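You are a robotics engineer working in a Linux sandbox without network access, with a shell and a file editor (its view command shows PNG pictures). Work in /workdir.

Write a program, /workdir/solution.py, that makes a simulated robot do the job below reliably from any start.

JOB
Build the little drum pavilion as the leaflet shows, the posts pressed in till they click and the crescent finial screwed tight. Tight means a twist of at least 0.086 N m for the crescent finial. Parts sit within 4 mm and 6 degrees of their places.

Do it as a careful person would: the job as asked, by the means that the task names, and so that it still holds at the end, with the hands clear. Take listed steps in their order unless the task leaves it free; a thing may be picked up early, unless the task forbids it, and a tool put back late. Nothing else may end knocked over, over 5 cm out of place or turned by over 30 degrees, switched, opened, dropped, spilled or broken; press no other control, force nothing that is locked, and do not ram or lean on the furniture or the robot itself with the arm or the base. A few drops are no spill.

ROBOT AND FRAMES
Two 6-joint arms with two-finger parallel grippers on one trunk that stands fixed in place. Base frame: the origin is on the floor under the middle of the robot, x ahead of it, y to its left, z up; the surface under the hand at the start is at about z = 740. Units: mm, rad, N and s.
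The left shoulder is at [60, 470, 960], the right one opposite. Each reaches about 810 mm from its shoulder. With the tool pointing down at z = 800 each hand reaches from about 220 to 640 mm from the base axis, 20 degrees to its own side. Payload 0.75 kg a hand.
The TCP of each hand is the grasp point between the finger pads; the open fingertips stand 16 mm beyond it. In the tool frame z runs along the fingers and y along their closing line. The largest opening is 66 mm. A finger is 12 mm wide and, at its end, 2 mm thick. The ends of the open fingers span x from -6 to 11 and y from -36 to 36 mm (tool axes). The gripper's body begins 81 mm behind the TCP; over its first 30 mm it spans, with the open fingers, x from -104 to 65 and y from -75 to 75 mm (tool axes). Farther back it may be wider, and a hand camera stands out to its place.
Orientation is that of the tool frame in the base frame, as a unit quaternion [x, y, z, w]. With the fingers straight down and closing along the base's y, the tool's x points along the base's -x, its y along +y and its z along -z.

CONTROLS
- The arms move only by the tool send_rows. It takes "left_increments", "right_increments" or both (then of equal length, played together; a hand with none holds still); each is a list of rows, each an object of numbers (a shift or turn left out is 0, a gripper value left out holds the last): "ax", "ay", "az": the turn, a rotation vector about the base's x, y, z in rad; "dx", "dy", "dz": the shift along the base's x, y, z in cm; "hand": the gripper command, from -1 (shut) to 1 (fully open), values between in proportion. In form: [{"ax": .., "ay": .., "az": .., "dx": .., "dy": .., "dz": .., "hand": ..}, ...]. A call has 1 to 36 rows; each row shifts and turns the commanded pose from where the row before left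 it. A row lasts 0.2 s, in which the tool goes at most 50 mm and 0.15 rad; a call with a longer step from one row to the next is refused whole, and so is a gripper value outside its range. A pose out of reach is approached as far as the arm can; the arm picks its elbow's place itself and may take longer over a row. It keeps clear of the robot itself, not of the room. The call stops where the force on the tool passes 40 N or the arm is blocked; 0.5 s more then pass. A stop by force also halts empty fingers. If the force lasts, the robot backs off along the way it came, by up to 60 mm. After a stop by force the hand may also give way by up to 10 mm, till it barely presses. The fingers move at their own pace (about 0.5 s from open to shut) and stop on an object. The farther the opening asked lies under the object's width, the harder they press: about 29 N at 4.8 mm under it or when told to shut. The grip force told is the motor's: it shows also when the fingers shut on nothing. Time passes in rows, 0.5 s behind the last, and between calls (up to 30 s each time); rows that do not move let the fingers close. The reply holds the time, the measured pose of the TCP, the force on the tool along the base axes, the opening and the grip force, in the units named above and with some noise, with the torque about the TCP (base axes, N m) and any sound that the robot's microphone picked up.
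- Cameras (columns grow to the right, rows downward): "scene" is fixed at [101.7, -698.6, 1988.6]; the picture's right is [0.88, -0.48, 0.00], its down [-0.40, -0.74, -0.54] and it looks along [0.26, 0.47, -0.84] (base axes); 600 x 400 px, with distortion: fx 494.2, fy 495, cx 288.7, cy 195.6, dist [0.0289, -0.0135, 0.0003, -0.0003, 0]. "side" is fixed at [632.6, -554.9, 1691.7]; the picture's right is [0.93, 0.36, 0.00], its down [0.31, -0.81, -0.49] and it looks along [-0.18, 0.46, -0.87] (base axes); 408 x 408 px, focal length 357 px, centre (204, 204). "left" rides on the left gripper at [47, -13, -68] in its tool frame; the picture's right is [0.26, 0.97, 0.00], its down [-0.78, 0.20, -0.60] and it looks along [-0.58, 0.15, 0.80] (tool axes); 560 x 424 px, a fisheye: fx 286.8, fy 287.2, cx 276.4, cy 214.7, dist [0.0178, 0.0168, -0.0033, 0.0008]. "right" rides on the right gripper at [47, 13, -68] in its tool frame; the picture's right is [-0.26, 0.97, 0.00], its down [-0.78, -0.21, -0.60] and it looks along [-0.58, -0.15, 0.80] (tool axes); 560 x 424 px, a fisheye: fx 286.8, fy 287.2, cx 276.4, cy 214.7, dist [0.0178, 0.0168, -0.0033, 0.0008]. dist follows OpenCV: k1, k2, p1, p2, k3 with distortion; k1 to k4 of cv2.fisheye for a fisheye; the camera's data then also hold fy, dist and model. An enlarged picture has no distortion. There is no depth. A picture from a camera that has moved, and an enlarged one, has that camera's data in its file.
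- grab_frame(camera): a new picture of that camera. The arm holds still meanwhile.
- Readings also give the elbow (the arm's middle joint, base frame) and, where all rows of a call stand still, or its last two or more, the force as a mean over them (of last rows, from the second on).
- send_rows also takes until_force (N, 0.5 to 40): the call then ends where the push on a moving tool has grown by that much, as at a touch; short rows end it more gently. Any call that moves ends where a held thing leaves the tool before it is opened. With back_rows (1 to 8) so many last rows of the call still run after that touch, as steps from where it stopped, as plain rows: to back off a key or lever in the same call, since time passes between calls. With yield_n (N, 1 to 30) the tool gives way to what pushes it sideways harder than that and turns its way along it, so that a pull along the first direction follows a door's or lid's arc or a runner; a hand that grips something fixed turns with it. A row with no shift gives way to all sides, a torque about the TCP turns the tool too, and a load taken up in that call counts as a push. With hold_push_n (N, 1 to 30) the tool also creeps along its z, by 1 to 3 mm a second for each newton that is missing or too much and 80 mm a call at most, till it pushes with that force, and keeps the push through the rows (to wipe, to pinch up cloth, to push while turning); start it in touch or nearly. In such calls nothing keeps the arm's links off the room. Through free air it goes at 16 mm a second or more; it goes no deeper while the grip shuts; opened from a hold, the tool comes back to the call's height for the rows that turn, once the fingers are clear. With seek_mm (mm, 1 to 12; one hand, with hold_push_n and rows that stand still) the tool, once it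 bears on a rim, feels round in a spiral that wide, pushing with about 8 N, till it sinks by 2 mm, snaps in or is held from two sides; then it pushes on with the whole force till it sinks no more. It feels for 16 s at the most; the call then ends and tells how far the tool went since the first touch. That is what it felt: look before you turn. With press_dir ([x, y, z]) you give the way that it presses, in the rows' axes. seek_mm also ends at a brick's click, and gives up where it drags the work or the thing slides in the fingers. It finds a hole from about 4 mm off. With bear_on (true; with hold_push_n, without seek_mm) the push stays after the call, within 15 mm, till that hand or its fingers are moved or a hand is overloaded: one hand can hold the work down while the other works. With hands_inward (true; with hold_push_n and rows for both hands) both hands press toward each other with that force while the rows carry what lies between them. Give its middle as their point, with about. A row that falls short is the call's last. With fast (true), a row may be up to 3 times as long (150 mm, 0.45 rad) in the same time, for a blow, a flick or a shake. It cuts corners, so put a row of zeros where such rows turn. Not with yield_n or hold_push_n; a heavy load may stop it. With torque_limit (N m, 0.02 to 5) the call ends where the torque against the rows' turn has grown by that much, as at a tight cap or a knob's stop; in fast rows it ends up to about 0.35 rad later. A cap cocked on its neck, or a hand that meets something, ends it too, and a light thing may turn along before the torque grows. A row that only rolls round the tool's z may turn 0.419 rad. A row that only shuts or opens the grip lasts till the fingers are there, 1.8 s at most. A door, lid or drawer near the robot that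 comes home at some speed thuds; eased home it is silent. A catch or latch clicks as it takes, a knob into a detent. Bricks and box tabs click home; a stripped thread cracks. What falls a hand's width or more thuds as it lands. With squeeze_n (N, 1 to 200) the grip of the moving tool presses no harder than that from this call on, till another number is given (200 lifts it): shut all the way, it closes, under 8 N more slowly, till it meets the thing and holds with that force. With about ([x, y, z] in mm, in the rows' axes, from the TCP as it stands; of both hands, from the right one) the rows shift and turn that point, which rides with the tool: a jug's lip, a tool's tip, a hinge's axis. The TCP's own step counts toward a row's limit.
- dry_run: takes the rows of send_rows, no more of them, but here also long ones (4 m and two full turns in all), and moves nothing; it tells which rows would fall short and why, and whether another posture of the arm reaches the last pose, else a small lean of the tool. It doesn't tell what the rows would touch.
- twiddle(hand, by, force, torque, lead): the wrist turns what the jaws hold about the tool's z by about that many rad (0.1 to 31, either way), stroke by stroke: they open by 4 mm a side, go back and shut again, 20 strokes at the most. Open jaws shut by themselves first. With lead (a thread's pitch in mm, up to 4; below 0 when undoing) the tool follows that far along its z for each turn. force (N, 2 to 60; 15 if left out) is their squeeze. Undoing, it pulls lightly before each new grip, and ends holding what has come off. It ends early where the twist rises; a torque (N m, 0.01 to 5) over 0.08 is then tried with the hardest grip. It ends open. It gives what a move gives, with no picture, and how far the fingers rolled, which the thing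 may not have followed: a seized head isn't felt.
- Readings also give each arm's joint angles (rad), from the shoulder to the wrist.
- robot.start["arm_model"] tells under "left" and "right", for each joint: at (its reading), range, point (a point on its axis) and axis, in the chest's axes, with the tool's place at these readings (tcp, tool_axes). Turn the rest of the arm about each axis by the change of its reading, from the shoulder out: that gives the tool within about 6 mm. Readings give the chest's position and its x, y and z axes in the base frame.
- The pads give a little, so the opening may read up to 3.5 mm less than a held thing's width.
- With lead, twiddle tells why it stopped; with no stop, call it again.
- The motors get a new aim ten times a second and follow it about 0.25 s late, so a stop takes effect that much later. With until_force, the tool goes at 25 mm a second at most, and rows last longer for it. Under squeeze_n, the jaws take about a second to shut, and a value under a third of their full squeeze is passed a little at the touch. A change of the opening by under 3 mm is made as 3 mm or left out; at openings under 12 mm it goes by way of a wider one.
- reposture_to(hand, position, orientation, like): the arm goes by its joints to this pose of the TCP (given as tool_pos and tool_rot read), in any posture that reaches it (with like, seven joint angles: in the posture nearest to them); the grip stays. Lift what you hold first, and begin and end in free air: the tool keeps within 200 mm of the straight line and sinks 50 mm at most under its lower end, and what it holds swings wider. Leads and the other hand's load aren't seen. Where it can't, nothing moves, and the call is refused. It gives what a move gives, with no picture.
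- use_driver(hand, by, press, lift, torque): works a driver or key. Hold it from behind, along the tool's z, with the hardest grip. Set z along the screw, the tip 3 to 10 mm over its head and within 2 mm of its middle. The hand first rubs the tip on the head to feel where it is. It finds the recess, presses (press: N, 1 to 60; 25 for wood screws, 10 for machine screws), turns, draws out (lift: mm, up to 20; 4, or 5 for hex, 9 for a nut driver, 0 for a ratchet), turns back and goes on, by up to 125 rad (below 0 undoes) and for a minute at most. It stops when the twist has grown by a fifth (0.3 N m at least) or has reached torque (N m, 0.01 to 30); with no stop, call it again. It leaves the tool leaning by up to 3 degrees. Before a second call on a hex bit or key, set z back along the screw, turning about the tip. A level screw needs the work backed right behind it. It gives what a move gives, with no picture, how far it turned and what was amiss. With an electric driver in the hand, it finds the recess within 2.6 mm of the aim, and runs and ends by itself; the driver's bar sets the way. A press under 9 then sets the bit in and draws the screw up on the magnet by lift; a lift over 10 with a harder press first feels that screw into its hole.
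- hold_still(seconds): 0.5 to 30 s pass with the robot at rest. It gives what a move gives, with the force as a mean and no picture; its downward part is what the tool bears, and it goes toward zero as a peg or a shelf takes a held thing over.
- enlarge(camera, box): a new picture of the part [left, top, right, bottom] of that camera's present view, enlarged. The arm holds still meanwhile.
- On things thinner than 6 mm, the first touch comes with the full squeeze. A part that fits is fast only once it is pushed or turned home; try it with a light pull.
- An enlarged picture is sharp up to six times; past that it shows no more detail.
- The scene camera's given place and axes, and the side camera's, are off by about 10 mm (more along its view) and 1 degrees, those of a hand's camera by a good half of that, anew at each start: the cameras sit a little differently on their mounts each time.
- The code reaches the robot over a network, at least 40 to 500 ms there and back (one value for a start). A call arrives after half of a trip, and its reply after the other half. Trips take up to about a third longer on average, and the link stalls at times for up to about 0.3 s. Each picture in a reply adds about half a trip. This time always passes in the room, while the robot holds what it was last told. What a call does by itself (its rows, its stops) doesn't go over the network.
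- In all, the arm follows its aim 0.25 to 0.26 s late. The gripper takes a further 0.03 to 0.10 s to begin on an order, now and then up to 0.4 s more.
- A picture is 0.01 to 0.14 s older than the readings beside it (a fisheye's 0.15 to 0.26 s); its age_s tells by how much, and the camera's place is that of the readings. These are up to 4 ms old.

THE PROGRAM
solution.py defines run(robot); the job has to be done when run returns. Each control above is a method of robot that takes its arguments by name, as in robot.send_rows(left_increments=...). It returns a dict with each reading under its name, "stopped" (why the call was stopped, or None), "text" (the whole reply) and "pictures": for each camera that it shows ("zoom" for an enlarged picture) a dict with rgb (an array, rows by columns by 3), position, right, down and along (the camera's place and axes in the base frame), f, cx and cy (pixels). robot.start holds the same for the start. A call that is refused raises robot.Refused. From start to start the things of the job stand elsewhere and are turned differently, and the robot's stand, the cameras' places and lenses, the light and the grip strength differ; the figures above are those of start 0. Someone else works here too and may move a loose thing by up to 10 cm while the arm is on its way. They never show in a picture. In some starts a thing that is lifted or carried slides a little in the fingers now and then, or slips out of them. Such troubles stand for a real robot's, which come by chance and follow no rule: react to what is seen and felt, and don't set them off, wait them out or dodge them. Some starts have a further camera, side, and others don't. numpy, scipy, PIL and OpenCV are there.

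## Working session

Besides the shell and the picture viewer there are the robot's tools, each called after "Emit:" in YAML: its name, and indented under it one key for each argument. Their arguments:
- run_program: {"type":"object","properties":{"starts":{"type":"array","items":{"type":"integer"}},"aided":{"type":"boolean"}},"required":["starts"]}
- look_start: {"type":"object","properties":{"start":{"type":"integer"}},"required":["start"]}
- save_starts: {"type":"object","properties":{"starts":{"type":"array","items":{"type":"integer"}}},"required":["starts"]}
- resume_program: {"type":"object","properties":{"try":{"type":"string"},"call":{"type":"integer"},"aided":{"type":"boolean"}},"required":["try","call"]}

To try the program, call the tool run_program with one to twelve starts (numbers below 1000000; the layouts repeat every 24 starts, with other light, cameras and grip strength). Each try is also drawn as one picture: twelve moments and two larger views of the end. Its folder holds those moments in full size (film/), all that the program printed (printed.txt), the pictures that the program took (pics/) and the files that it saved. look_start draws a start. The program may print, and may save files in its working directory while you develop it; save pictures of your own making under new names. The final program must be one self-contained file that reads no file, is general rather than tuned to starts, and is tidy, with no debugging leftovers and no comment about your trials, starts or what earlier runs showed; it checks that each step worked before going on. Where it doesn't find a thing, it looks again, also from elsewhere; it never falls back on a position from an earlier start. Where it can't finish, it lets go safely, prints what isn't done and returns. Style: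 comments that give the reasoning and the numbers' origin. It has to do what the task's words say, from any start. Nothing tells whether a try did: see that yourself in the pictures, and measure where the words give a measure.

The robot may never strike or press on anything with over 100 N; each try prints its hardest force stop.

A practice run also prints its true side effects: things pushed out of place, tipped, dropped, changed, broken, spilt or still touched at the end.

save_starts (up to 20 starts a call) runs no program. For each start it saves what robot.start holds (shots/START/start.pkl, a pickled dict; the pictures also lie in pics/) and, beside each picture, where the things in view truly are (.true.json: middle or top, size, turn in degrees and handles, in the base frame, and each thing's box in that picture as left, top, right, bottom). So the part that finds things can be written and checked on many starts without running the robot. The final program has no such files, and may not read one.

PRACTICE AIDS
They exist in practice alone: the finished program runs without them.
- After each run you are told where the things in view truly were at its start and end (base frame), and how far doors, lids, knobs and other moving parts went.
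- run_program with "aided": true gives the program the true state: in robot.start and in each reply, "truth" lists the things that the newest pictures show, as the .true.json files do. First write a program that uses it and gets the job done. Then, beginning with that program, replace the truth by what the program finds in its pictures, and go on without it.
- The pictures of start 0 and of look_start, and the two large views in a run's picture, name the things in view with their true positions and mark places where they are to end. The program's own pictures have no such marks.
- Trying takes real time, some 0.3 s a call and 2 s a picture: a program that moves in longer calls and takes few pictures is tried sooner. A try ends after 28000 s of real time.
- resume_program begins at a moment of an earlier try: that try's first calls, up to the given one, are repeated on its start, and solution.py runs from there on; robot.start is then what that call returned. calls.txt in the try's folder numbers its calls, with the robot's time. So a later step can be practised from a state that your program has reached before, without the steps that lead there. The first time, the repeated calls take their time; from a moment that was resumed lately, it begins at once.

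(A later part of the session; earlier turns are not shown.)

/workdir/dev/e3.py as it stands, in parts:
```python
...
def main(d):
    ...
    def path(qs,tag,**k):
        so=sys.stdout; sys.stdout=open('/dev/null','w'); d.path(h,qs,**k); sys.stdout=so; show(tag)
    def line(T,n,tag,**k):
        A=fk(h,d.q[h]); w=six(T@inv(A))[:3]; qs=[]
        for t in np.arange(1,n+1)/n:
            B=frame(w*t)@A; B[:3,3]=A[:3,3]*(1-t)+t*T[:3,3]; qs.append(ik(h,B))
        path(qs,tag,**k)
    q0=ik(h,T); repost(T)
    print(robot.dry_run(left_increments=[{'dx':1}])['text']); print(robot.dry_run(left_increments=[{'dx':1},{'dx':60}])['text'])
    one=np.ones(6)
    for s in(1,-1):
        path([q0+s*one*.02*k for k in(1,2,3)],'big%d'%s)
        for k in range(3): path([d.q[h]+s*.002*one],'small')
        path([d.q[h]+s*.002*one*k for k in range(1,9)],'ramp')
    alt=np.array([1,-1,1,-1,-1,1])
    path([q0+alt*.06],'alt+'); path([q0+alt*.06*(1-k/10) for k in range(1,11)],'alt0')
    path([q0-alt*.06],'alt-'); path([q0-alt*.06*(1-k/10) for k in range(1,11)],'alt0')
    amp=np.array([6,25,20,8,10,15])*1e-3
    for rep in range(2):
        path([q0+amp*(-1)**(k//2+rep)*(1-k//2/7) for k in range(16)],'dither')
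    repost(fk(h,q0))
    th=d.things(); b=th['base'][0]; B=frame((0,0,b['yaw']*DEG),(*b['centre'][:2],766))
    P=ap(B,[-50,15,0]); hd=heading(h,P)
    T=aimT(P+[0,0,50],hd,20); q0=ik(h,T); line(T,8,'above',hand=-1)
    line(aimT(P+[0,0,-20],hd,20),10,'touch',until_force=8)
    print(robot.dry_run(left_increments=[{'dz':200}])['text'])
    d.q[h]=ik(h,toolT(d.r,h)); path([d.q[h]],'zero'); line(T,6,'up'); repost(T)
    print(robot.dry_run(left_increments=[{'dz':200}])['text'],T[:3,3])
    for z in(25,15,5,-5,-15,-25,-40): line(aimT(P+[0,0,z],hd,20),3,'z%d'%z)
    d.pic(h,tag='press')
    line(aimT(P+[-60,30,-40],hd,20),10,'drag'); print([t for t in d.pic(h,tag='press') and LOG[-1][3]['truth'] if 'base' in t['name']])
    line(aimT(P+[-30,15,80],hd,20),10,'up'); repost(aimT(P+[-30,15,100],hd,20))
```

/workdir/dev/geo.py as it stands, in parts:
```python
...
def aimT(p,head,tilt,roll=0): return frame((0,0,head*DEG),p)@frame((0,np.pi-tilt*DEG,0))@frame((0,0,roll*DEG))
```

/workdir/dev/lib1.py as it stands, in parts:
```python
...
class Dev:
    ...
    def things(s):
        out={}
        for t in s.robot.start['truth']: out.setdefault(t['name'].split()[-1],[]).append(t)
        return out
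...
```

Emit:
run_program:
  starts: [8]
  aided: true

```text
start 8: the program crashed; ended at 10 s after 9 calls; force stops 0; side effects: none; picture: runs/005_start8/film.png
truly, at the start (base frame, mm): drum stand base middle [390.0, -5.0, 753.0], turned -18.0 degrees; drum cradle middle [465.0, 387.0, 783.0], turned -89.0 degrees; drum cradle middle [466.0, 327.0, 783.0], turned -89.0 degrees; little drum middle [316.0, 403.0, 774.0], turned 23.0 degrees; front plaque middle [351.0, 239.0, 768.0], turned -89.0 degrees; drum beater middle [468.0, 262.0, 785.0], turned -89.0 degrees; drum beater middle [469.0, 212.0, 785.0], turned -89.0 degrees; roof beam middle [303.0, -277.0, 754.0], turned -89.0 degrees; roof beam middle [355.0, -276.0, 754.0], turned -89.0 degrees; little roof middle [518.0, -273.0, 794.0], turned -89.0 degrees; little dome middle [418.0, -236.0, 761.0], turned 6.0 degrees; dark post middle [562.0, 394.0, 819.0], turned -89.0 degrees; dark post middle [564.0, 339.0, 819.0], turned -89.0 degrees; dark post middle [565.0, 284.0, 819.0], turned -89.0 degrees; dark post middle [566.0, 229.0, 819.0], turned -89.0 degrees; crescent finial middle [404.0, -297.0, 765.0], turned 45.0 degrees
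truly, at the end (base frame, mm): drum stand base middle [390.0, -5.0, 753.0], turned -18.0 degrees; drum cradle middle [465.0, 387.0, 783.0], turned -89.0 degrees; drum cradle middle [466.0, 327.0, 783.0], turned -89.0 degrees; little drum middle [316.0, 403.0, 774.0], turned 23.0 degrees; front plaque middle [351.0, 239.0, 768.0], turned -89.0 degrees; drum beater middle [468.0, 262.0, 785.0], turned -89.0 degrees; drum beater middle [469.0, 212.0, 785.0], turned -89.0 degrees; roof beam middle [303.0, -277.0, 754.0], turned -89.0 degrees; roof beam middle [355.0, -276.0, 754.0], turned -89.0 degrees; little roof middle [518.0, -273.0, 794.0], turned -89.0 degrees; little dome middle [418.0, -236.0, 761.0], turned 6.0 degrees; dark post middle [562.0, 394.0, 819.0], turned -89.0 degrees; dark post middle [564.0, 339.0, 819.0], turned -89.0 degrees; dark post middle [565.0, 284.0, 819.0], turned -89.0 degrees; dark post middle [566.0, 229.0, 819.0], turned -89.0 degrees; crescent finial middle [404.0, -297.0, 765.0], turned 45.0 degrees
Traceback (most recent call last):
  File "solution.py", line 96, in run
    try: main(Dev(robot))
         ~~~~^^^^^^^^^^^^
  File "solution.py", line 129, in main
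    path([q0+s*one*.02*k for k in(1,2,3)],'big%d'%s)
    ~~~~^^^^^^^^^^^^^^^^^^^^^^^^^^^^^^^^^^^^^^^^^^^^
  File "solution.py", line 119, in path
    so=sys.stdout; sys.stdout=open('/dev/null','w'); d.path(h,qs,**k); sys.stdout=so; show(tag)
                                                     ~~~~~~^^^^^^^^^^
  File "solution.py", line 65, in path
    s.r=s.robot.send_rows(**{h+'_increments':rows[i:i+36]},**k); s.n+=1
        ~~~~~~~~~~~~~~~~~^^^^^^^^^^^^^^^^^^^^^^^^^^^^^^^^^^^^^^
Refused: row 1 steps farther than a row can; nothing moved
```

```bash
cd /workdir; cat runs/005*/out.txt | sed 's/  */ /g'
```

```text
repost t 2.0 e [ 3.8 4.1 2.6 -5.8 1.9 12.3] q [ 3.8 4.1 2.6 -5.8 1.9 12.3] p [ -1.9 0.1 -3.2] F [ -0.2 -0.8 3.2] 
every row is in reach
left hand would fall short: row 2 (row 2: the arm is stretched; short by 409.0 mm and 0.0 rad; no clear posture reaches the last pose from here)
big1 t 4.0 e [ -1.7 3.4 2.8 -4.2 -6.6 -5.1] q [ 58.3 63.4 62.8 55.8 53.4 54.9] p [-51.9 1.4 -55.5] F [ 0.1 -1.0 1.5] 
small t 5.0 e [ -3.7 6.0 3.7 1.4 1.0 -5.1] q [ 58.3 68.0 65.7 63.4 63.0 56.9] p [-55.0 3.2 -59.0] F [ -1.6 1.6 2.0] 
small t 6.0 e [ -5.4 3.7 3.5 -1.2 -2.8 -2.8] q [ 58.6 67.7 67.5 62.8 61.2 61.2] p [-55.2 3.4 -59.3] F [ 1.4 -1.0 2.6] 
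small t 7.0 e [ -2.4 4.9 2.4 -5.6 -0.1 4.6] q [ 63.6 70.9 68.4 60.4 65.9 70.6] p [-57.9 3.2 -61.3] F [ 0.0 1.4 0.3] 
ramp t 9.4 e [ -0.5 5.1 0.3 -7.1 -0.5 8.6] q [ 81.5 87.1 82.3 74.9 81.5 90.6] p [-72.6 4.0 -73.4] F [ 0.6 -0.1 1.5] 
```

```bash
cd /workdir && sed -i "s/path(\[q0+s\*one\*.02\*k for k in(1,2,3)\],'big%d'%s)/path(np.linspace(d.q[h],q0+s*one*.06,6)[1:],'big%d'%s)/; s/path(\[q0+alt\*.06\],'alt+')/path(np.linspace(d.q[h],q0+alt*.06,6),'alt+')/; s/path(\[q0-alt\*.06\],'alt-')/path(np.linspace(d.q[h],q0-alt*.06,6),'alt-')/" dev/e3.py; cat dev/geo.py dev/lib1.py dev/e3.py > solution.py
```

```text
(no output)
```

Emit:
run_program:
  starts: [8,2]
  aided: true

```text
start 8: the program crashed; ended at 41 s after 23 calls; force stops 0; side effects: none; picture: runs/006_start8/film.png
truly, at the start (base frame, mm): drum stand base middle [390.0, -5.0, 753.0], turned -18.0 degrees; drum cradle middle [465.0, 387.0, 783.0], turned -89.0 degrees; drum cradle middle [466.0, 327.0, 783.0], turned -89.0 degrees; little drum middle [316.0, 403.0, 774.0], turned 23.0 degrees; front plaque middle [351.0, 239.0, 768.0], turned -89.0 degrees; drum beater middle [468.0, 262.0, 785.0], turned -89.0 degrees; drum beater middle [469.0, 212.0, 785.0], turned -89.0 degrees; roof beam middle [303.0, -277.0, 754.0], turned -89.0 degrees; roof beam middle [355.0, -276.0, 754.0], turned -89.0 degrees; little roof middle [518.0, -273.0, 794.0], turned -89.0 degrees; little dome middle [418.0, -236.0, 761.0], turned 6.0 degrees; dark post middle [562.0, 394.0, 819.0], turned -89.0 degrees; dark post middle [564.0, 339.0, 819.0], turned -89.0 degrees; dark post middle [565.0, 284.0, 819.0], turned -89.0 degrees; dark post middle [566.0, 229.0, 819.0], turned -89.0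 degrees; crescent finial middle [404.0, -297.0, 765.0], turned 45.0 degrees
truly, at the end (base frame, mm): drum stand base middle [390.0, -5.0, 753.0], turned -18.0 degrees; drum cradle middle [465.0, 387.0, 783.0], turned -89.0 degrees; drum cradle middle [466.0, 327.0, 783.0], turned -89.0 degrees; little drum middle [316.0, 403.0, 774.0], turned 23.0 degrees; front plaque middle [351.0, 239.0, 768.0], turned -89.0 degrees; drum beater middle [468.0, 262.0, 785.0], turned -89.0 degrees; drum beater middle [469.0, 212.0, 785.0], turned -89.0 degrees; roof beam middle [303.0, -277.0, 754.0], turned -89.0 degrees; roof beam middle [355.0, -276.0, 754.0], turned -89.0 degrees; little roof middle [518.0, -273.0, 794.0], turned -89.0 degrees; little dome middle [418.0, -236.0, 761.0], turned 6.0 degrees; dark post middle [562.0, 394.0, 819.0], turned -89.0 degrees; dark post middle [564.0, 339.0, 819.0], turned -89.0 degrees; dark post middle [565.0, 284.0, 819.0], turned -89.0 degrees; dark post middle [566.0, 229.0, 819.0], turned -89.0 degrees; crescent finial middle [404.0, -297.0, 765.0], turned 45.0 degrees
Traceback (most recent call last):
  File "solution.py", line 96, in run
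    try: main(Dev(robot))
         ~~~~^^^^^^^^^^^^
  File "solution.py", line 143, in main
    print(robot.dry_run(left_increments=[{'dz':200}])['text'])
          ~~~~~~~~~~~~~^^^^^^^^^^^^^^^^^^^^^^^^^^^^^^
Refused: 200 is not a number from -150 to 150

start 2: the program crashed; ended at 40 s after 23 calls; force stops 0; side effects: bedug base is still touched; picture: runs/006_start2/film.png
truly, at the start (base frame, mm): drum stand base middle [443.0, 46.0, 753.0], turned -11.0 degrees; drum cradle middle [485.0, 380.0, 783.0], turned -94.0 degrees; drum cradle middle [481.0, 320.0, 783.0], turned -94.0 degrees; little drum middle [371.0, 362.0, 774.0], turned -94.0 degrees; front plaque middle [359.0, 243.0, 768.0], turned -94.0 degrees; drum beater middle [477.0, 255.0, 785.0], turned -94.0 degrees; drum beater middle [474.0, 205.0, 785.0], turned -94.0 degrees; roof beam middle [353.0, -217.0, 754.0], turned -107.0 degrees; roof beam middle [399.0, -249.0, 754.0], turned -94.0 degrees; little roof middle [562.0, -260.0, 794.0], turned -94.0 degrees; little dome middle [455.0, -202.0, 761.0], turned -94.0 degrees; dark post middle [583.0, 379.0, 819.0], turned -94.0 degrees; dark post middle [579.0, 324.0, 819.0], turned -94.0 degrees; dark post middle [576.0, 269.0, 819.0], turned -94.0 degrees; dark post middle [572.0, 214.0, 819.0], turned -94.0 degrees; crescent finial middle [448.0, -302.0, 765.0], turned 86.0 degrees
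truly, at the end (base frame, mm): drum stand base middle [443.0, 46.0, 753.0], turned -11.0 degrees; drum cradle middle [485.0, 380.0, 783.0], turned -94.0 degrees; drum cradle middle [481.0, 320.0, 783.0], turned -94.0 degrees; little drum middle [371.0, 362.0, 774.0], turned -94.0 degrees; front plaque middle [359.0, 243.0, 768.0], turned -94.0 degrees; drum beater middle [477.0, 255.0, 785.0], turned -94.0 degrees; drum beater middle [474.0, 205.0, 785.0], turned -94.0 degrees; roof beam middle [353.0, -217.0, 754.0], turned -107.0 degrees; roof beam middle [399.0, -249.0, 754.0], turned -94.0 degrees; little roof middle [562.0, -260.0, 794.0], turned -94.0 degrees; little dome middle [455.0, -202.0, 761.0], turned -94.0 degrees; dark post middle [583.0, 379.0, 819.0], turned -94.0 degrees; dark post middle [579.0, 324.0, 819.0], turned -94.0 degrees; dark post middle [576.0, 269.0, 819.0], turned -94.0 degrees; dark post middle [572.0, 214.0, 819.0], turned -94.0 degrees; crescent finial middle [448.0, -302.0, 765.0], turned 86.0 degrees
Traceback (most recent call last):
  File "solution.py", line 96, in run
    try: main(Dev(robot))
         ~~~~^^^^^^^^^^^^
  File "solution.py", line 143, in main
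    print(robot.dry_run(left_increments=[{'dz':200}])['text'])
          ~~~~~~~~~~~~~^^^^^^^^^^^^^^^^^^^^^^^^^^^^^^
Refused: 200 is not a number from -150 to 150
```

```bash
cd /workdir; cat runs/006*/out.txt | sed 's/  */ /g; s/ q \[[^]]*\]//; s/ t [0-9.]*//' | grep -v 'every row\|would fall'
```

```text
repost e [ 1.7 5.2 2.1 -0.2 2.5 6.5] p [ -1.6 0.4 -3.6] F [ 0.1 -0.6 2.4] 
big1 e [ -0.1 6.6 -2.8 -5.1 1.8 3.6] p [-52.4 0.9 -55.8] F [ -0.7 0.6 1.9] 
small e [ -2.5 5.9 0.8 -3.3 -1.6 1.1] p [-53.9 2.1 -58.0] F [ 0.0 0.0 2.3] 
small e [ -4.5 7.3 0.0 1.9 -1.9 -1.3] p [-55.4 2.3 -60.0] F [ -0.5 1.0 1.6] 
small e [ -2.1 5.4 3.2 -0.7 -3.0 4.1] p [-58.3 2.5 -61.6] F [ -0.5 0.9 2.1] 
ramp e [ -1.6 5.7 2.8 -4.4 -1.5 -0.7] p [-73.0 4.7 -74.3] F [ 0.1 0.5 2.6] 
big-1 e [ -1.0 35.1 12.7 3.5 5.8 1.7] p [ 44.3 11.8 35.9] F [ 0.5 -0.6 -2.7] 
small e [ 1.0 35.7 11.6 3.7 6.5 2.1] p [ 45.3 11.2 38.0] F [ 1.6 -2.1 -3.2] 
small e [ 2.1 34.0 11.6 3.0 -0.8 2.7] p [ 47.4 10.3 41.8] F [ 4.1 -1.8 -1.7] 
small e [ -0.1 35.0 10.8 4.0 1.9 1.0] p [ 49.5 11.7 43.4] F [ 2.8 -2.8 -3.2] 
ramp e [ 1.0 31.8 14.2 4.7 3.8 -8.0] p [ 60.2 15.4 60.6] F [ 1.7 -2.3 -2.4] 
alt+ e [ 0.4 5.8 0.8 -3.3 1.9 4.3] p [-21.0 -12.6 11.6] F [ 0.5 -0.6 0.8] 
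alt0 e [ -0.1 3.4 17.6 -1.3 -5.9 1.6] p [ -3.3 3.5 -7.4] F [ -4.7 4.0 -0.2] 
alt- e [ 1.9 6.4 12.4 -3.2 -1.5 2.3] p [ 15.4 16.5 -22.3] F [ -4.8 4.7 0.3] 
alt0 e [ -4.7 36.1 -5.0 6.5 9.1 -5.8] p [ -0.7 2.9 -17.6] F [ 5.5 -5.2 -1.8] 
dither e [ -1.5 17.8 8.8 2.3 5.1 1.2] p [ -3.2 3.8 -12.6] F [ -1.2 2.0 -2.2] 
dither e [ -0.3 18.0 7.0 -3.7 -2.6 3.8] p [ -1.7 2.5 -11.5] F [ 1.2 -0.7 -1.1] 
repost e [ -0.3 18.0 7.0 -3.7 -2.6 3.8] p [ -1.7 2.5 -11.5] F [ 1.7 -0.5 -0.9] 
above e [ -1.3 4.9 13.1 -5.2 4.8 3.0] p [ -3.2 5.7 -6.9] F [ -3.0 3.2 1.8] 
touch e [ -0.6 -77.8 3.0 -4.0 81.4 4.0] p [ -0.2 1.3 -35.7] F [ 0.0 -1.3 1.1] stopped in row 7 (left hand): the force on the tool changed by as much as was asked; the commanded pose now lies on the row's line, as far along as the tool got ["stopped in row 7 (left hand): the force on the tool changed by as much as was asked; the commanded pose now lies on the row's line, as far along as the tool got"]
repost e [ 3.5 7.4 -3.2 -0.4 9.8 3.9] p [ -2.1 -0.4 -3.5] F [ -0.1 -1.0 3.0] 
big1 e [ -2.8 6.1 0.5 0.0 -4.5 -0.9] p [-51.8 1.3 -56.2] F [ 0.1 -0.9 1.5] 
small e [ -2.6 5.7 1.3 -3.3 -6.4 2.8] p [-53.3 1.6 -57.8] F [ 0.2 -0.1 2.5] 
small e [ -2.4 4.7 2.5 -5.1 -6.6 4.7] p [-55.2 2.1 -59.3] F [ 1.1 -0.7 2.0] 
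small e [ -3.4 4.4 4.5 -3.7 -4.4 2.1] p [-57.6 3.3 -61.5] F [ 1.1 -0.9 2.0] 
ramp e [ -0.8 3.8 1.5 -5.4 -2.8 5.3] p [-72.5 3.8 -73.0] F [ 1.0 -0.6 1.6] 
big-1 e [ -2.9 38.1 5.2 10.9 11.5 -7.3] p [ 45.3 11.3 36.5] F [ 0.9 -0.7 -2.3] 
small e [ -0.7 39.6 4.0 1.4 6.8 -1.0] p [ 47.6 10.8 38.8] F [ 1.6 -1.6 -2.1] 
small e [ 1.1 38.4 4.6 6.3 10.4 -2.0] p [ 47.6 10.5 40.9] F [ 0.0 -0.7 -3.5] 
small e [ 2.7 38.7 3.3 1.7 13.1 -0.9] p [ 48.9 10.7 43.1] F [ 1.6 -0.6 -3.5] 
ramp e [ 3.1 31.6 13.6 -3.1 -0.9 3.3] p [ 60.7 14.5 61.6] F [ 1.0 -1.8 -2.5] 
alt+ e [ -4.1 7.9 -0.1 1.8 2.1 -3.7] p [-19.7 -11.5 10.8] F [ 0.8 -0.8 1.4] 
alt0 e [ 2.3 5.5 16.1 -0.9 0.1 -0.0] p [ -4.7 3.1 -8.4] F [ -4.8 4.4 0.0] 
alt- e [ -1.3 2.0 16.9 2.6 1.5 -2.6] p [ 14.7 18.2 -21.7] F [ -4.7 3.5 0.3] 
alt0 e [ -4.4 32.5 -3.1 5.7 10.7 -3.1] p [ -1.2 3.3 -16.5] F [ 5.7 -5.3 -2.2] 
dither e [ -0.6 16.8 7.5 2.0 5.5 -2.2] p [ -3.2 3.2 -11.7] F [ -1.5 1.6 -1.3] 
dither e [ 0.3 18.3 2.6 4.3 3.7 -0.9] p [ -2.4 1.4 -10.6] F [ 1.4 -0.6 -0.8] 
repost e [ 0.1 18.1 2.9 4.4 3.6 -1.1] p [ -2.4 1.5 -10.6] F [ 1.6 -1.2 0.6] 
above e [ 2.4 3.6 17.9 -4.2 1.2 5.6] p [ -4.6 5.7 -7.5] F [ -3.3 5.6 1.1] 
touch e [ 2.0 -90.0 7.6 -5.2 100.5 7.9] p [ -2.8 3.4 -31.4] F [ -0.4 1.9 1.5] stopped in row 6 (left hand): the force on the tool changed by as much as was asked; the commanded pose now lies on the row's line, as far along as the tool got ["stopped in row 6 (left hand): the force on the tool changed by as much as was asked; the commanded pose now lies on the row's line, as far along as the tool got"]
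```

```bash
cd /workdir && python3 - <<'E'
s=open('dev/e3.py').read()
a=s.index("    print(robot.dry_run(left_increments=[{'dx':1}])"); b=s.index("    th=d.things()")
s=s[:a]+s[b:]
a=s.index("    line(aimT(P+[0,0,-20]"); b=s.index("    for z in(25")
s=s[:a]+s[b:]
open('dev/e3.py','w').write(s)
E
cat dev/geo.py dev/lib1.py dev/e3.py > solution.py
```

```text
(no output)
```

Emit:
run_program:
  starts: [2]
  aided: true

```text
start 2: the program ran to its end; ended at 21 s after 14 calls; force stops 1, the hardest at 40 N; side effects: none; picture: runs/007_start2/film.png
truly, at the start (base frame, mm): drum stand base middle [443.0, 46.0, 753.0], turned -11.0 degrees; drum cradle middle [485.0, 380.0, 783.0], turned -94.0 degrees; drum cradle middle [481.0, 320.0, 783.0], turned -94.0 degrees; little drum middle [371.0, 362.0, 774.0], turned -94.0 degrees; front plaque middle [359.0, 243.0, 768.0], turned -94.0 degrees; drum beater middle [477.0, 255.0, 785.0], turned -94.0 degrees; drum beater middle [474.0, 205.0, 785.0], turned -94.0 degrees; roof beam middle [353.0, -217.0, 754.0], turned -107.0 degrees; roof beam middle [399.0, -249.0, 754.0], turned -94.0 degrees; little roof middle [562.0, -260.0, 794.0], turned -94.0 degrees; little dome middle [455.0, -202.0, 761.0], turned -94.0 degrees; dark post middle [583.0, 379.0, 819.0], turned -94.0 degrees; dark post middle [579.0, 324.0, 819.0], turned -94.0 degrees; dark post middle [576.0, 269.0, 819.0], turned -94.0 degrees; dark post middle [572.0, 214.0, 819.0], turned -94.0 degrees; crescent finial middle [448.0, -302.0, 765.0], turned 86.0 degrees
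truly, at the end (base frame, mm): drum stand base middle [438.0, 50.0, 753.0], turned -12.0 degrees; drum cradle middle [485.0, 380.0, 783.0], turned -94.0 degrees; drum cradle middle [481.0, 320.0, 783.0], turned -94.0 degrees; little drum middle [371.0, 362.0, 774.0], turned -94.0 degrees; front plaque middle [359.0, 243.0, 768.0], turned -94.0 degrees; drum beater middle [477.0, 255.0, 785.0], turned -94.0 degrees; drum beater middle [474.0, 205.0, 785.0], turned -94.0 degrees; roof beam middle [353.0, -217.0, 754.0], turned -107.0 degrees; roof beam middle [399.0, -249.0, 754.0], turned -94.0 degrees; little roof middle [562.0, -260.0, 794.0], turned -94.0 degrees; little dome middle [455.0, -202.0, 761.0], turned -94.0 degrees; dark post middle [583.0, 379.0, 819.0], turned -94.0 degrees; dark post middle [579.0, 324.0, 819.0], turned -94.0 degrees; dark post middle [576.0, 269.0, 819.0], turned -94.0 degrees; dark post middle [572.0, 214.0, 819.0], turned -94.0 degrees; crescent finial middle [448.0, -302.0, 765.0], turned 86.0 degrees
```

```bash
cd /workdir; cat runs/007*/out.txt | sed 's/  */ /g; s/ q \[[^]]*\]//; s/ t [0-9.]*//' | grep -v 'every row\|would fall'
```

```text
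repost e [ 4.2 6.6 -3.1 -2.8 13.5 6.9] p [ -2.6 0.0 -3.4] F [ 0.2 -0.4 2.5] 
above e [ 0.1 3.3 15.3 -3.4 3.3 4.9] p [ -4.1 5.3 -6.6] F [ -3.7 4.2 2.1] 
z25 e [ -0.1 3.6 3.6 -2.8 5.5 3.5] p [ -1.7 2.5 -28.3] F [ -0.4 0.3 2.2] 
z15 e [ 0.3 -1.3 3.4 -6.6 7.0 7.0] p [ -1.2 2.1 -35.8] F [ -2.3 2.3 7.2] 
z5 e [ 0.2 -20.0 3.6 -3.8 4.6 4.9] p [ 1.1 -1.0 -35.9] F [ -6.4 7.6 19.0] 
z-5 e [ 0.4 -37.2 -0.2 -5.3 5.7 7.2] p [ 4.1 -4.5 -35.8] F [ -8.3 10.5 26.1] 
z-15 e [ -0.1 -52.2 -4.9 -1.9 4.3 4.1] p [ 7.4 -8.5 -36.3] F [-10.2 11.9 32.1] 
z-25 e [ 4.3 -71.4 -5.6 -3.5 10.6 6.3] p [ 7.8 -12.4 -36.3] F [ 0.6 -1.0 -0.1] stopped in row 3 (left hand): the force on the tool passed its limit at 40 N (the readings are from after the stop); the commanded pose is now the measured one ['stops so far: 1, the hardest at 40 N', 'stopped in row 3 (left hand): the force on the tool passed its limit at 40 N (the readings are from after the stop); the commanded pose is now the measured one']
z-40 e [ 2.0 -103.1 1.2 -1.1 12.5 4.0] p [ 11.2 -14.9 -36.4] F [ -4.1 6.0 12.1] ['stops so far: 1, the hardest at 40 N']
drag e [-20.4 -105.9 -19.6 -20.5 22.1 13.7] p [-35.4 15.7 -36.2] F [ 6.6 -4.4 8.5] ['stops so far: 1, the hardest at 40 N']
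[{'name': 'drum stand base', 'centre': [438.0, 50.0, 753.0], 'size': [226.0, 150.0, 26.0], 'yaw': -12.0, 'tilt': 0, 'foot_top_z': [740.0, 766.0]}]
up e [ 1.3 -34.6 -39.0 -9.0 32.2 6.7] p [-22.7 6.5 57.5] F [ -0.1 -0.3 -4.3] ['stops so far: 1, the hardest at 40 N']
repost e [ 1.2 4.5 0.2 -1.8 -0.9 1.2] p [-30.5 15.0 47.8] F [ 0.0 -1.1 1.3] ['stops so far: 1, the hardest at 40 N']
```

```bash
cd /workdir && ls -la . src dev runs && wc -l src/* dev/* && cat src/a_geometry.py src/b_kinematics.py
```

```text
.:
total 48
drwxr-xr-x  9 agent agent 4096 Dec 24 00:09 .
drwxr-xr-x 22 root  root  4096 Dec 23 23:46 ..
drwxr-xr-x  2 agent agent 4096 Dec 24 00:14 dev
drwxr-xr-x  2 agent agent 4096 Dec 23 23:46 pics
drwxr-xr-x 10 agent agent 4096 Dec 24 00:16 runs
drwxr-xr-x 22 agent agent 4096 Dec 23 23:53 shots
-rw-r--r--  1 agent agent 7156 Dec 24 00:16 solution.py
drwxr-xr-x  2 agent agent 4096 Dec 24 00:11 src
drwxr-xr-x  3 agent agent 4096 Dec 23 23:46 start0
-rw-r--r--  1 agent agent 1327 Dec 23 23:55 summ.py
drwxr-xr-x  2 agent agent 4096 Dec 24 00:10 tmp

dev:
total 72
drwxr-xr-x 2 agent agent 4096 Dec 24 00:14 .
drwxr-xr-x 9 agent agent 4096 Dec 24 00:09 ..
-rw-r--r-- 1 agent agent 1604 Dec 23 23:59 a1.py
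-rw-r--r-- 1 agent agent 1702 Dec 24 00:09 a2.py
-rw-r--r-- 1 agent agent 2624 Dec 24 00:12 a3.py
-rw-r--r-- 1 agent agent 1147 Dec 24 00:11 a4.py
-rw-r--r-- 1 agent agent 2413 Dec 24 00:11 a5.py
-rw-r--r-- 1 agent agent  558 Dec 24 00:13 a6.py
-rw-r--r-- 1 agent agent 2596 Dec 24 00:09 base.py
-rw-r--r-- 1 agent agent 1180 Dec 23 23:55 e1.py
-rw-r--r-- 1 agent agent 2265 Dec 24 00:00 e2.py
-rw-r--r-- 1 agent agent 1615 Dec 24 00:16 e3.py
-rw-r--r-- 1 agent agent 2692 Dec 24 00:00 geo.py
-rw-r--r-- 1 agent agent 2971 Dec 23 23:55 lib0.py
-rw-r--r-- 1 agent agent 2849 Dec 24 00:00 lib1.py
-rw-r--r-- 1 agent agent  814 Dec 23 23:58 m1.py
-rw-r--r-- 1 agent agent  841 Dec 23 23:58 mont.py
-rw-r--r-- 1 agent agent  378 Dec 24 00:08 sel.py

runs:
total 40
drwxr-xr-x 10 agent agent 4096 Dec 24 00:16 .
drwxr-xr-x  9 agent agent 4096 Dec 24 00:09 ..
drwxr-xr-x  4 agent agent 4096 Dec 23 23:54 002_start1
drwxr-xr-x  4 agent agent 4096 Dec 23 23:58 003_start2
drwxr-xr-x  4 agent agent 4096 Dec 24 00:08 004_start2
drwxr-xr-x  4 agent agent 4096 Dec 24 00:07 004_start9
drwxr-xr-x  4 agent agent 4096 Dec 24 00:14 005_start8
drwxr-xr-x  4 agent agent 4096 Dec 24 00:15 006_start2
drwxr-xr-x  4 agent agent 4096 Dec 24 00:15 006_start8
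drwxr-xr-x  4 agent agent 4096 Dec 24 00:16 007_start2

src:
total 36
drwxr-xr-x 2 agent agent  4096 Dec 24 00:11 .
drwxr-xr-x 9 agent agent  4096 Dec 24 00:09 ..
-rw-r--r-- 1 agent agent  5074 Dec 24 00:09 a_geometry.py
-rw-r--r-- 1 agent agent  2997 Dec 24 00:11 b_kinematics.py
-rw-r--r-- 1 agent agent 13518 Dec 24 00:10 c_vision.py
  140 src/a_geometry.py
   56 src/b_kinematics.py
  231 src/c_vision.py
   28 dev/a1.py
   23 dev/a2.py
   40 dev/a3.py
   22 dev/a4.py
   43 dev/a5.py
   10 dev/a6.py
   45 dev/base.py
   27 dev/e1.py
   44 dev/e2.py
   26 dev/e3.py
   51 dev/geo.py
   62 dev/lib0.py
   55 dev/lib1.py
   11 dev/m1.py
   15 dev/mont.py
    6 dev/sel.py
  935 total
import cv2
import numpy as np
from scipy.spatial import ConvexHull
from scipy.spatial.transform import Rotation

# ---------------------------------------------------------------------------
# Poses and solids (mm and rad; a pose is a 4 x 4 matrix)
# ---------------------------------------------------------------------------
DEG = np.pi / 180
UP = np.array([0.0, 0.0, 1.0])
inv, norm = np.linalg.inv, np.linalg.norm


def frame(turn=(0, 0, 0), shift=(0, 0, 0)):
    pose = np.eye(4)
    pose[:3, :3] = cv2.Rodrigues(np.array(turn, float))[0]
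    pose[:3, 3] = shift
    return pose


def at(x=0.0, y=0.0, z=0.0, yaw=0.0):
    return frame((0, 0, yaw), (x, y, z))


def nudge(step):
    """The pose for six numbers: a rotation vector and a shift."""
    return frame(step[:3], step[3:])


def six(pose):
    return np.r_[Rotation.from_matrix(pose[:3, :3]).as_rotvec(), pose[:3, 3]]


def apply(pose, points):
    return np.asarray(points, float) @ pose[:3, :3].T + pose[:3, 3]


def unit(v):
    return v / (norm(v, axis=-1, keepdims=True) + 1e-12)


def wrap(angle):
    return (angle + np.pi) % (2 * np.pi) - np.pi


def yaw_of(pose):
    return np.arctan2(pose[1, 0], pose[0, 0])


def lean_of(pose):
    return np.arccos(np.clip(pose[2, 2], -1, 1))


def between(a, b, share):
    """The pose that share of the straight way from a to b."""
    pose = frame(six(b @ inv(a))[:3] * share) @ a
    pose[:3, 3] = a[:3, 3] + share * (b[:3, 3] - a[:3, 3])
    return pose


def spread(turn, shift):
    """A pose's covariance from standard deviations in degrees and mm."""
    return np.diag(np.r_[np.ones(3) * turn * DEG, np.ones(3) * shift] ** 2)


class Solid:
    """A convex body. Its tone tells how its outline differs from what lies behind it."""

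    def __init__(self, points, tone=None):
        self.points, self.tone = np.array(points, float), tone
        hull = ConvexHull(self.points)
        self.planes = np.unique(hull.equations.round(5), axis=0)
        face, side = np.nonzero(hull.neighbors > np.arange(len(hull.neighbors))[:, None])
        normals = np.stack([hull.equations[face, :3], hull.equations[hull.neighbors[face, side], :3]], 1)
        ends = np.stack([hull.simplices[face, (side + 1) % 3], hull.simplices[face, (side + 2) % 3]], 1)
        bent = norm(normals[:, 0] - normals[:, 1], axis=1) > 1e-4
        self.edges, self.normals = self.points[ends[bent]], normals[bent]
        self.middle = self.points.mean(0)
        self.radius = norm(self.points - self.middle, axis=1).max()

    def moved(self, pose):
        return Solid(apply(pose, self.points), self.tone)

    def outline(self, eye):
        """The edges between a face that the eye sees and one that it doesn't."""
        seen = np.einsum("ekj,ej->ek", self.normals, eye - self.edges[:, 0]) > 0
        return self.edges[seen[:, 0] != seen[:, 1]]

    def gap(self, points):
        """About how far each point lies outside (below 0: inside)."""
        return (points @ self.planes[:, :3].T + self.planes[:, 3]).max(-1)

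    def entry(self, eye, points, margin):
        """Where the rays from the eye enter the swollen body (1 is at the point; inf: they miss)."""
        rate = (points - eye) @ self.planes[:, :3].T + 1e-12
        cut = (margin - self.planes[:, 3] - self.planes[:, :3] @ eye) / rate
        first = np.where(rate < 0, cut, -np.inf).max(1)
        last = np.where(rate > 0, cut, np.inf).min(1)
        return np.where((first < last) & (last > 0), first, np.inf)


class Rim:
    """A closed line on a flat face, such as the mouth of a hole, seen only from the face's side."""

    def __init__(self, points, tone, normal=UP):
        points = np.array(points, float)
        self.edges = np.stack([points, np.roll(points, 1, 0)], 1)
        self.middle, self.tone, self.normal = points.mean(0), tone, np.array(normal, float)

    def outline(self, eye):
        return self.edges if unit(eye - self.middle) @ self.normal > 0.12 else self.edges[:0]


class Shape:
    def __init__(self, solids, rims=()):
        self.solids, self.rims = list(solids), list(rims)
        self.points = np.vstack([solid.points for solid in self.solids])
        self.middle = (self.points.min(0) + self.points.max(0)) / 2
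        self.radius = norm(self.points - self.middle, axis=1).max()

    def gap(self, points):
        return np.min([solid.gap(points) for solid in self.solids], 0)


def rectangle(length, width, z, x=0.0, y=0.0):
    return [(x + a * length / 2, y + b * width / 2, z) for a, b in ((1, 1), (-1, 1), (-1, -1), (1, -1))]


def circle(radius, z, x=0.0, y=0.0, sides=24):
    angles = np.arange(sides) * 2 * np.pi / sides
    return [(x + radius * np.cos(a), y + radius * np.sin(a), z) for a in angles]


def block(length, width, foot, top, x=0.0, y=0.0, tone=None):
    return Solid(rectangle(length, width, foot, x, y) + rectangle(length, width, top, x, y), tone)


def turned(profile, tone=None):
    """A convex piece of lathe work from (radius, height) pairs."""
    return Solid([point for radius, z in profile for point in circle(radius, z)], tone)
# ---------------------------------------------------------------------------
# The arms' kinematics (lengths as in robot.start["arm_model"], less its locked third joint)
# ---------------------------------------------------------------------------
HANDS = ("left", "right")
SIDE = {"left": 1, "right": -1}
OTHER = {"left": "right", "right": "left"}
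SHOULDER = {hand: np.array([60.0, 470.0 * SIDE[hand], 960.0]) for hand in HANDS}
CRANK, UPPER_ARM, FOREARM, WRIST = 59.55, 300.0, 300.0, 199.75
JOINT_LOW = np.array([-3.054, -1.815, 0.035, -3.054, -1.832, -3.054])
JOINT_HIGH = np.array([3.054, 1.221, 3.106, 3.054, 2.199, 3.054])
# Where a hand's camera is meant to sit in the tool frame.
MOUNT = {"left": frame((-0.5442, -0.4184, 1.2642), (47.4, -12.6, -67.9)),
         "right": frame((-0.4479, -0.5824, 1.7600), (47.4, 12.6, -67.9))}


def links(hand, q):
    """The frames of the six joints, and last the tool's."""
    side = SIDE[hand]
    frames = [frame((0, 0, -side * q[0]), SHOULDER[hand])]
    for turn, shift in (((0, q[1], 0), (0, 0, 0)), ((0, q[2] - np.pi / 2, 0), (CRANK, 0, UPPER_ARM)),
                        ((-side * q[3], 0, 0), (FOREARM, 0, 0)), ((0, q[4], 0), (0, 0, 0)),
                        ((-side * q[5], 0, 0), (0, 0, 0)), ((0, np.pi / 2, 0), (WRIST, 0, 0))):
        frames.append(frames[-1] @ frame(turn, shift))
    return frames


def forward(hand, q):
    return links(hand, q)[-1]


def jacobian(hand, q):
    """The tool's turn (rows 0 to 2) and shift along the base's axes for each joint."""
    frames, side = links(hand, q), SIDE[hand]
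    axes = np.array([sign * f[:3, k] for f, k, sign in zip(frames, (2, 1, 1, 0, 1, 0), (-side, 1, 1, -side, 1, -side))])
    return np.vstack([axes.T, np.cross(axes, [frames[-1][:3, 3] - f[:3, 3] for f in frames[:6]]).T])


def inverse(hand, pose, near=None):
    """Joint angles for a tool pose, elbow up (None: too far). Of the two wrists, the one closer to near."""
    side = SIDE[hand]
    wrist = pose[:3, 3] - WRIST * pose[:3, 2] - SHOULDER[hand]
    upper, crank, span = np.hypot(CRANK, UPPER_ARM), np.arctan2(CRANK, UPPER_ARM), norm(wrist)
    if not 30 < span < upper + FOREARM:
        return None
    heading = np.arctan2(wrist[1], wrist[0])
    raised = np.arccos((upper ** 2 + span ** 2 - FOREARM ** 2) / (2 * upper * span))
    shoulder = np.arccos(wrist[2] / span) - raised - crank
    elbow = np.pi - np.arccos((upper ** 2 + FOREARM ** 2 - span ** 2) / (2 * upper * FOREARM)) + crank
    forearm = frame((0, 0, heading)) @ frame((0, shoulder + elbow - np.pi / 2, 0))
    m = (inv(forearm) @ pose @ frame((0, -np.pi / 2, 0)))[:3, :3]
    q = np.array([-side * heading, shoulder, elbow, -side * np.arctan2(m[1, 0], -m[2, 0]),
                  np.arccos(np.clip(m[0, 0], -1, 1)), -side * np.arctan2(m[0, 1], m[0, 2])])
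    if near is None:
        return q
    flipped = np.r_[q[:3], wrap(q[3] + np.pi), -q[4], wrap(q[5] + np.pi)]
    return min((q, flipped), key=lambda option: abs(option[3] - near[3]))
```

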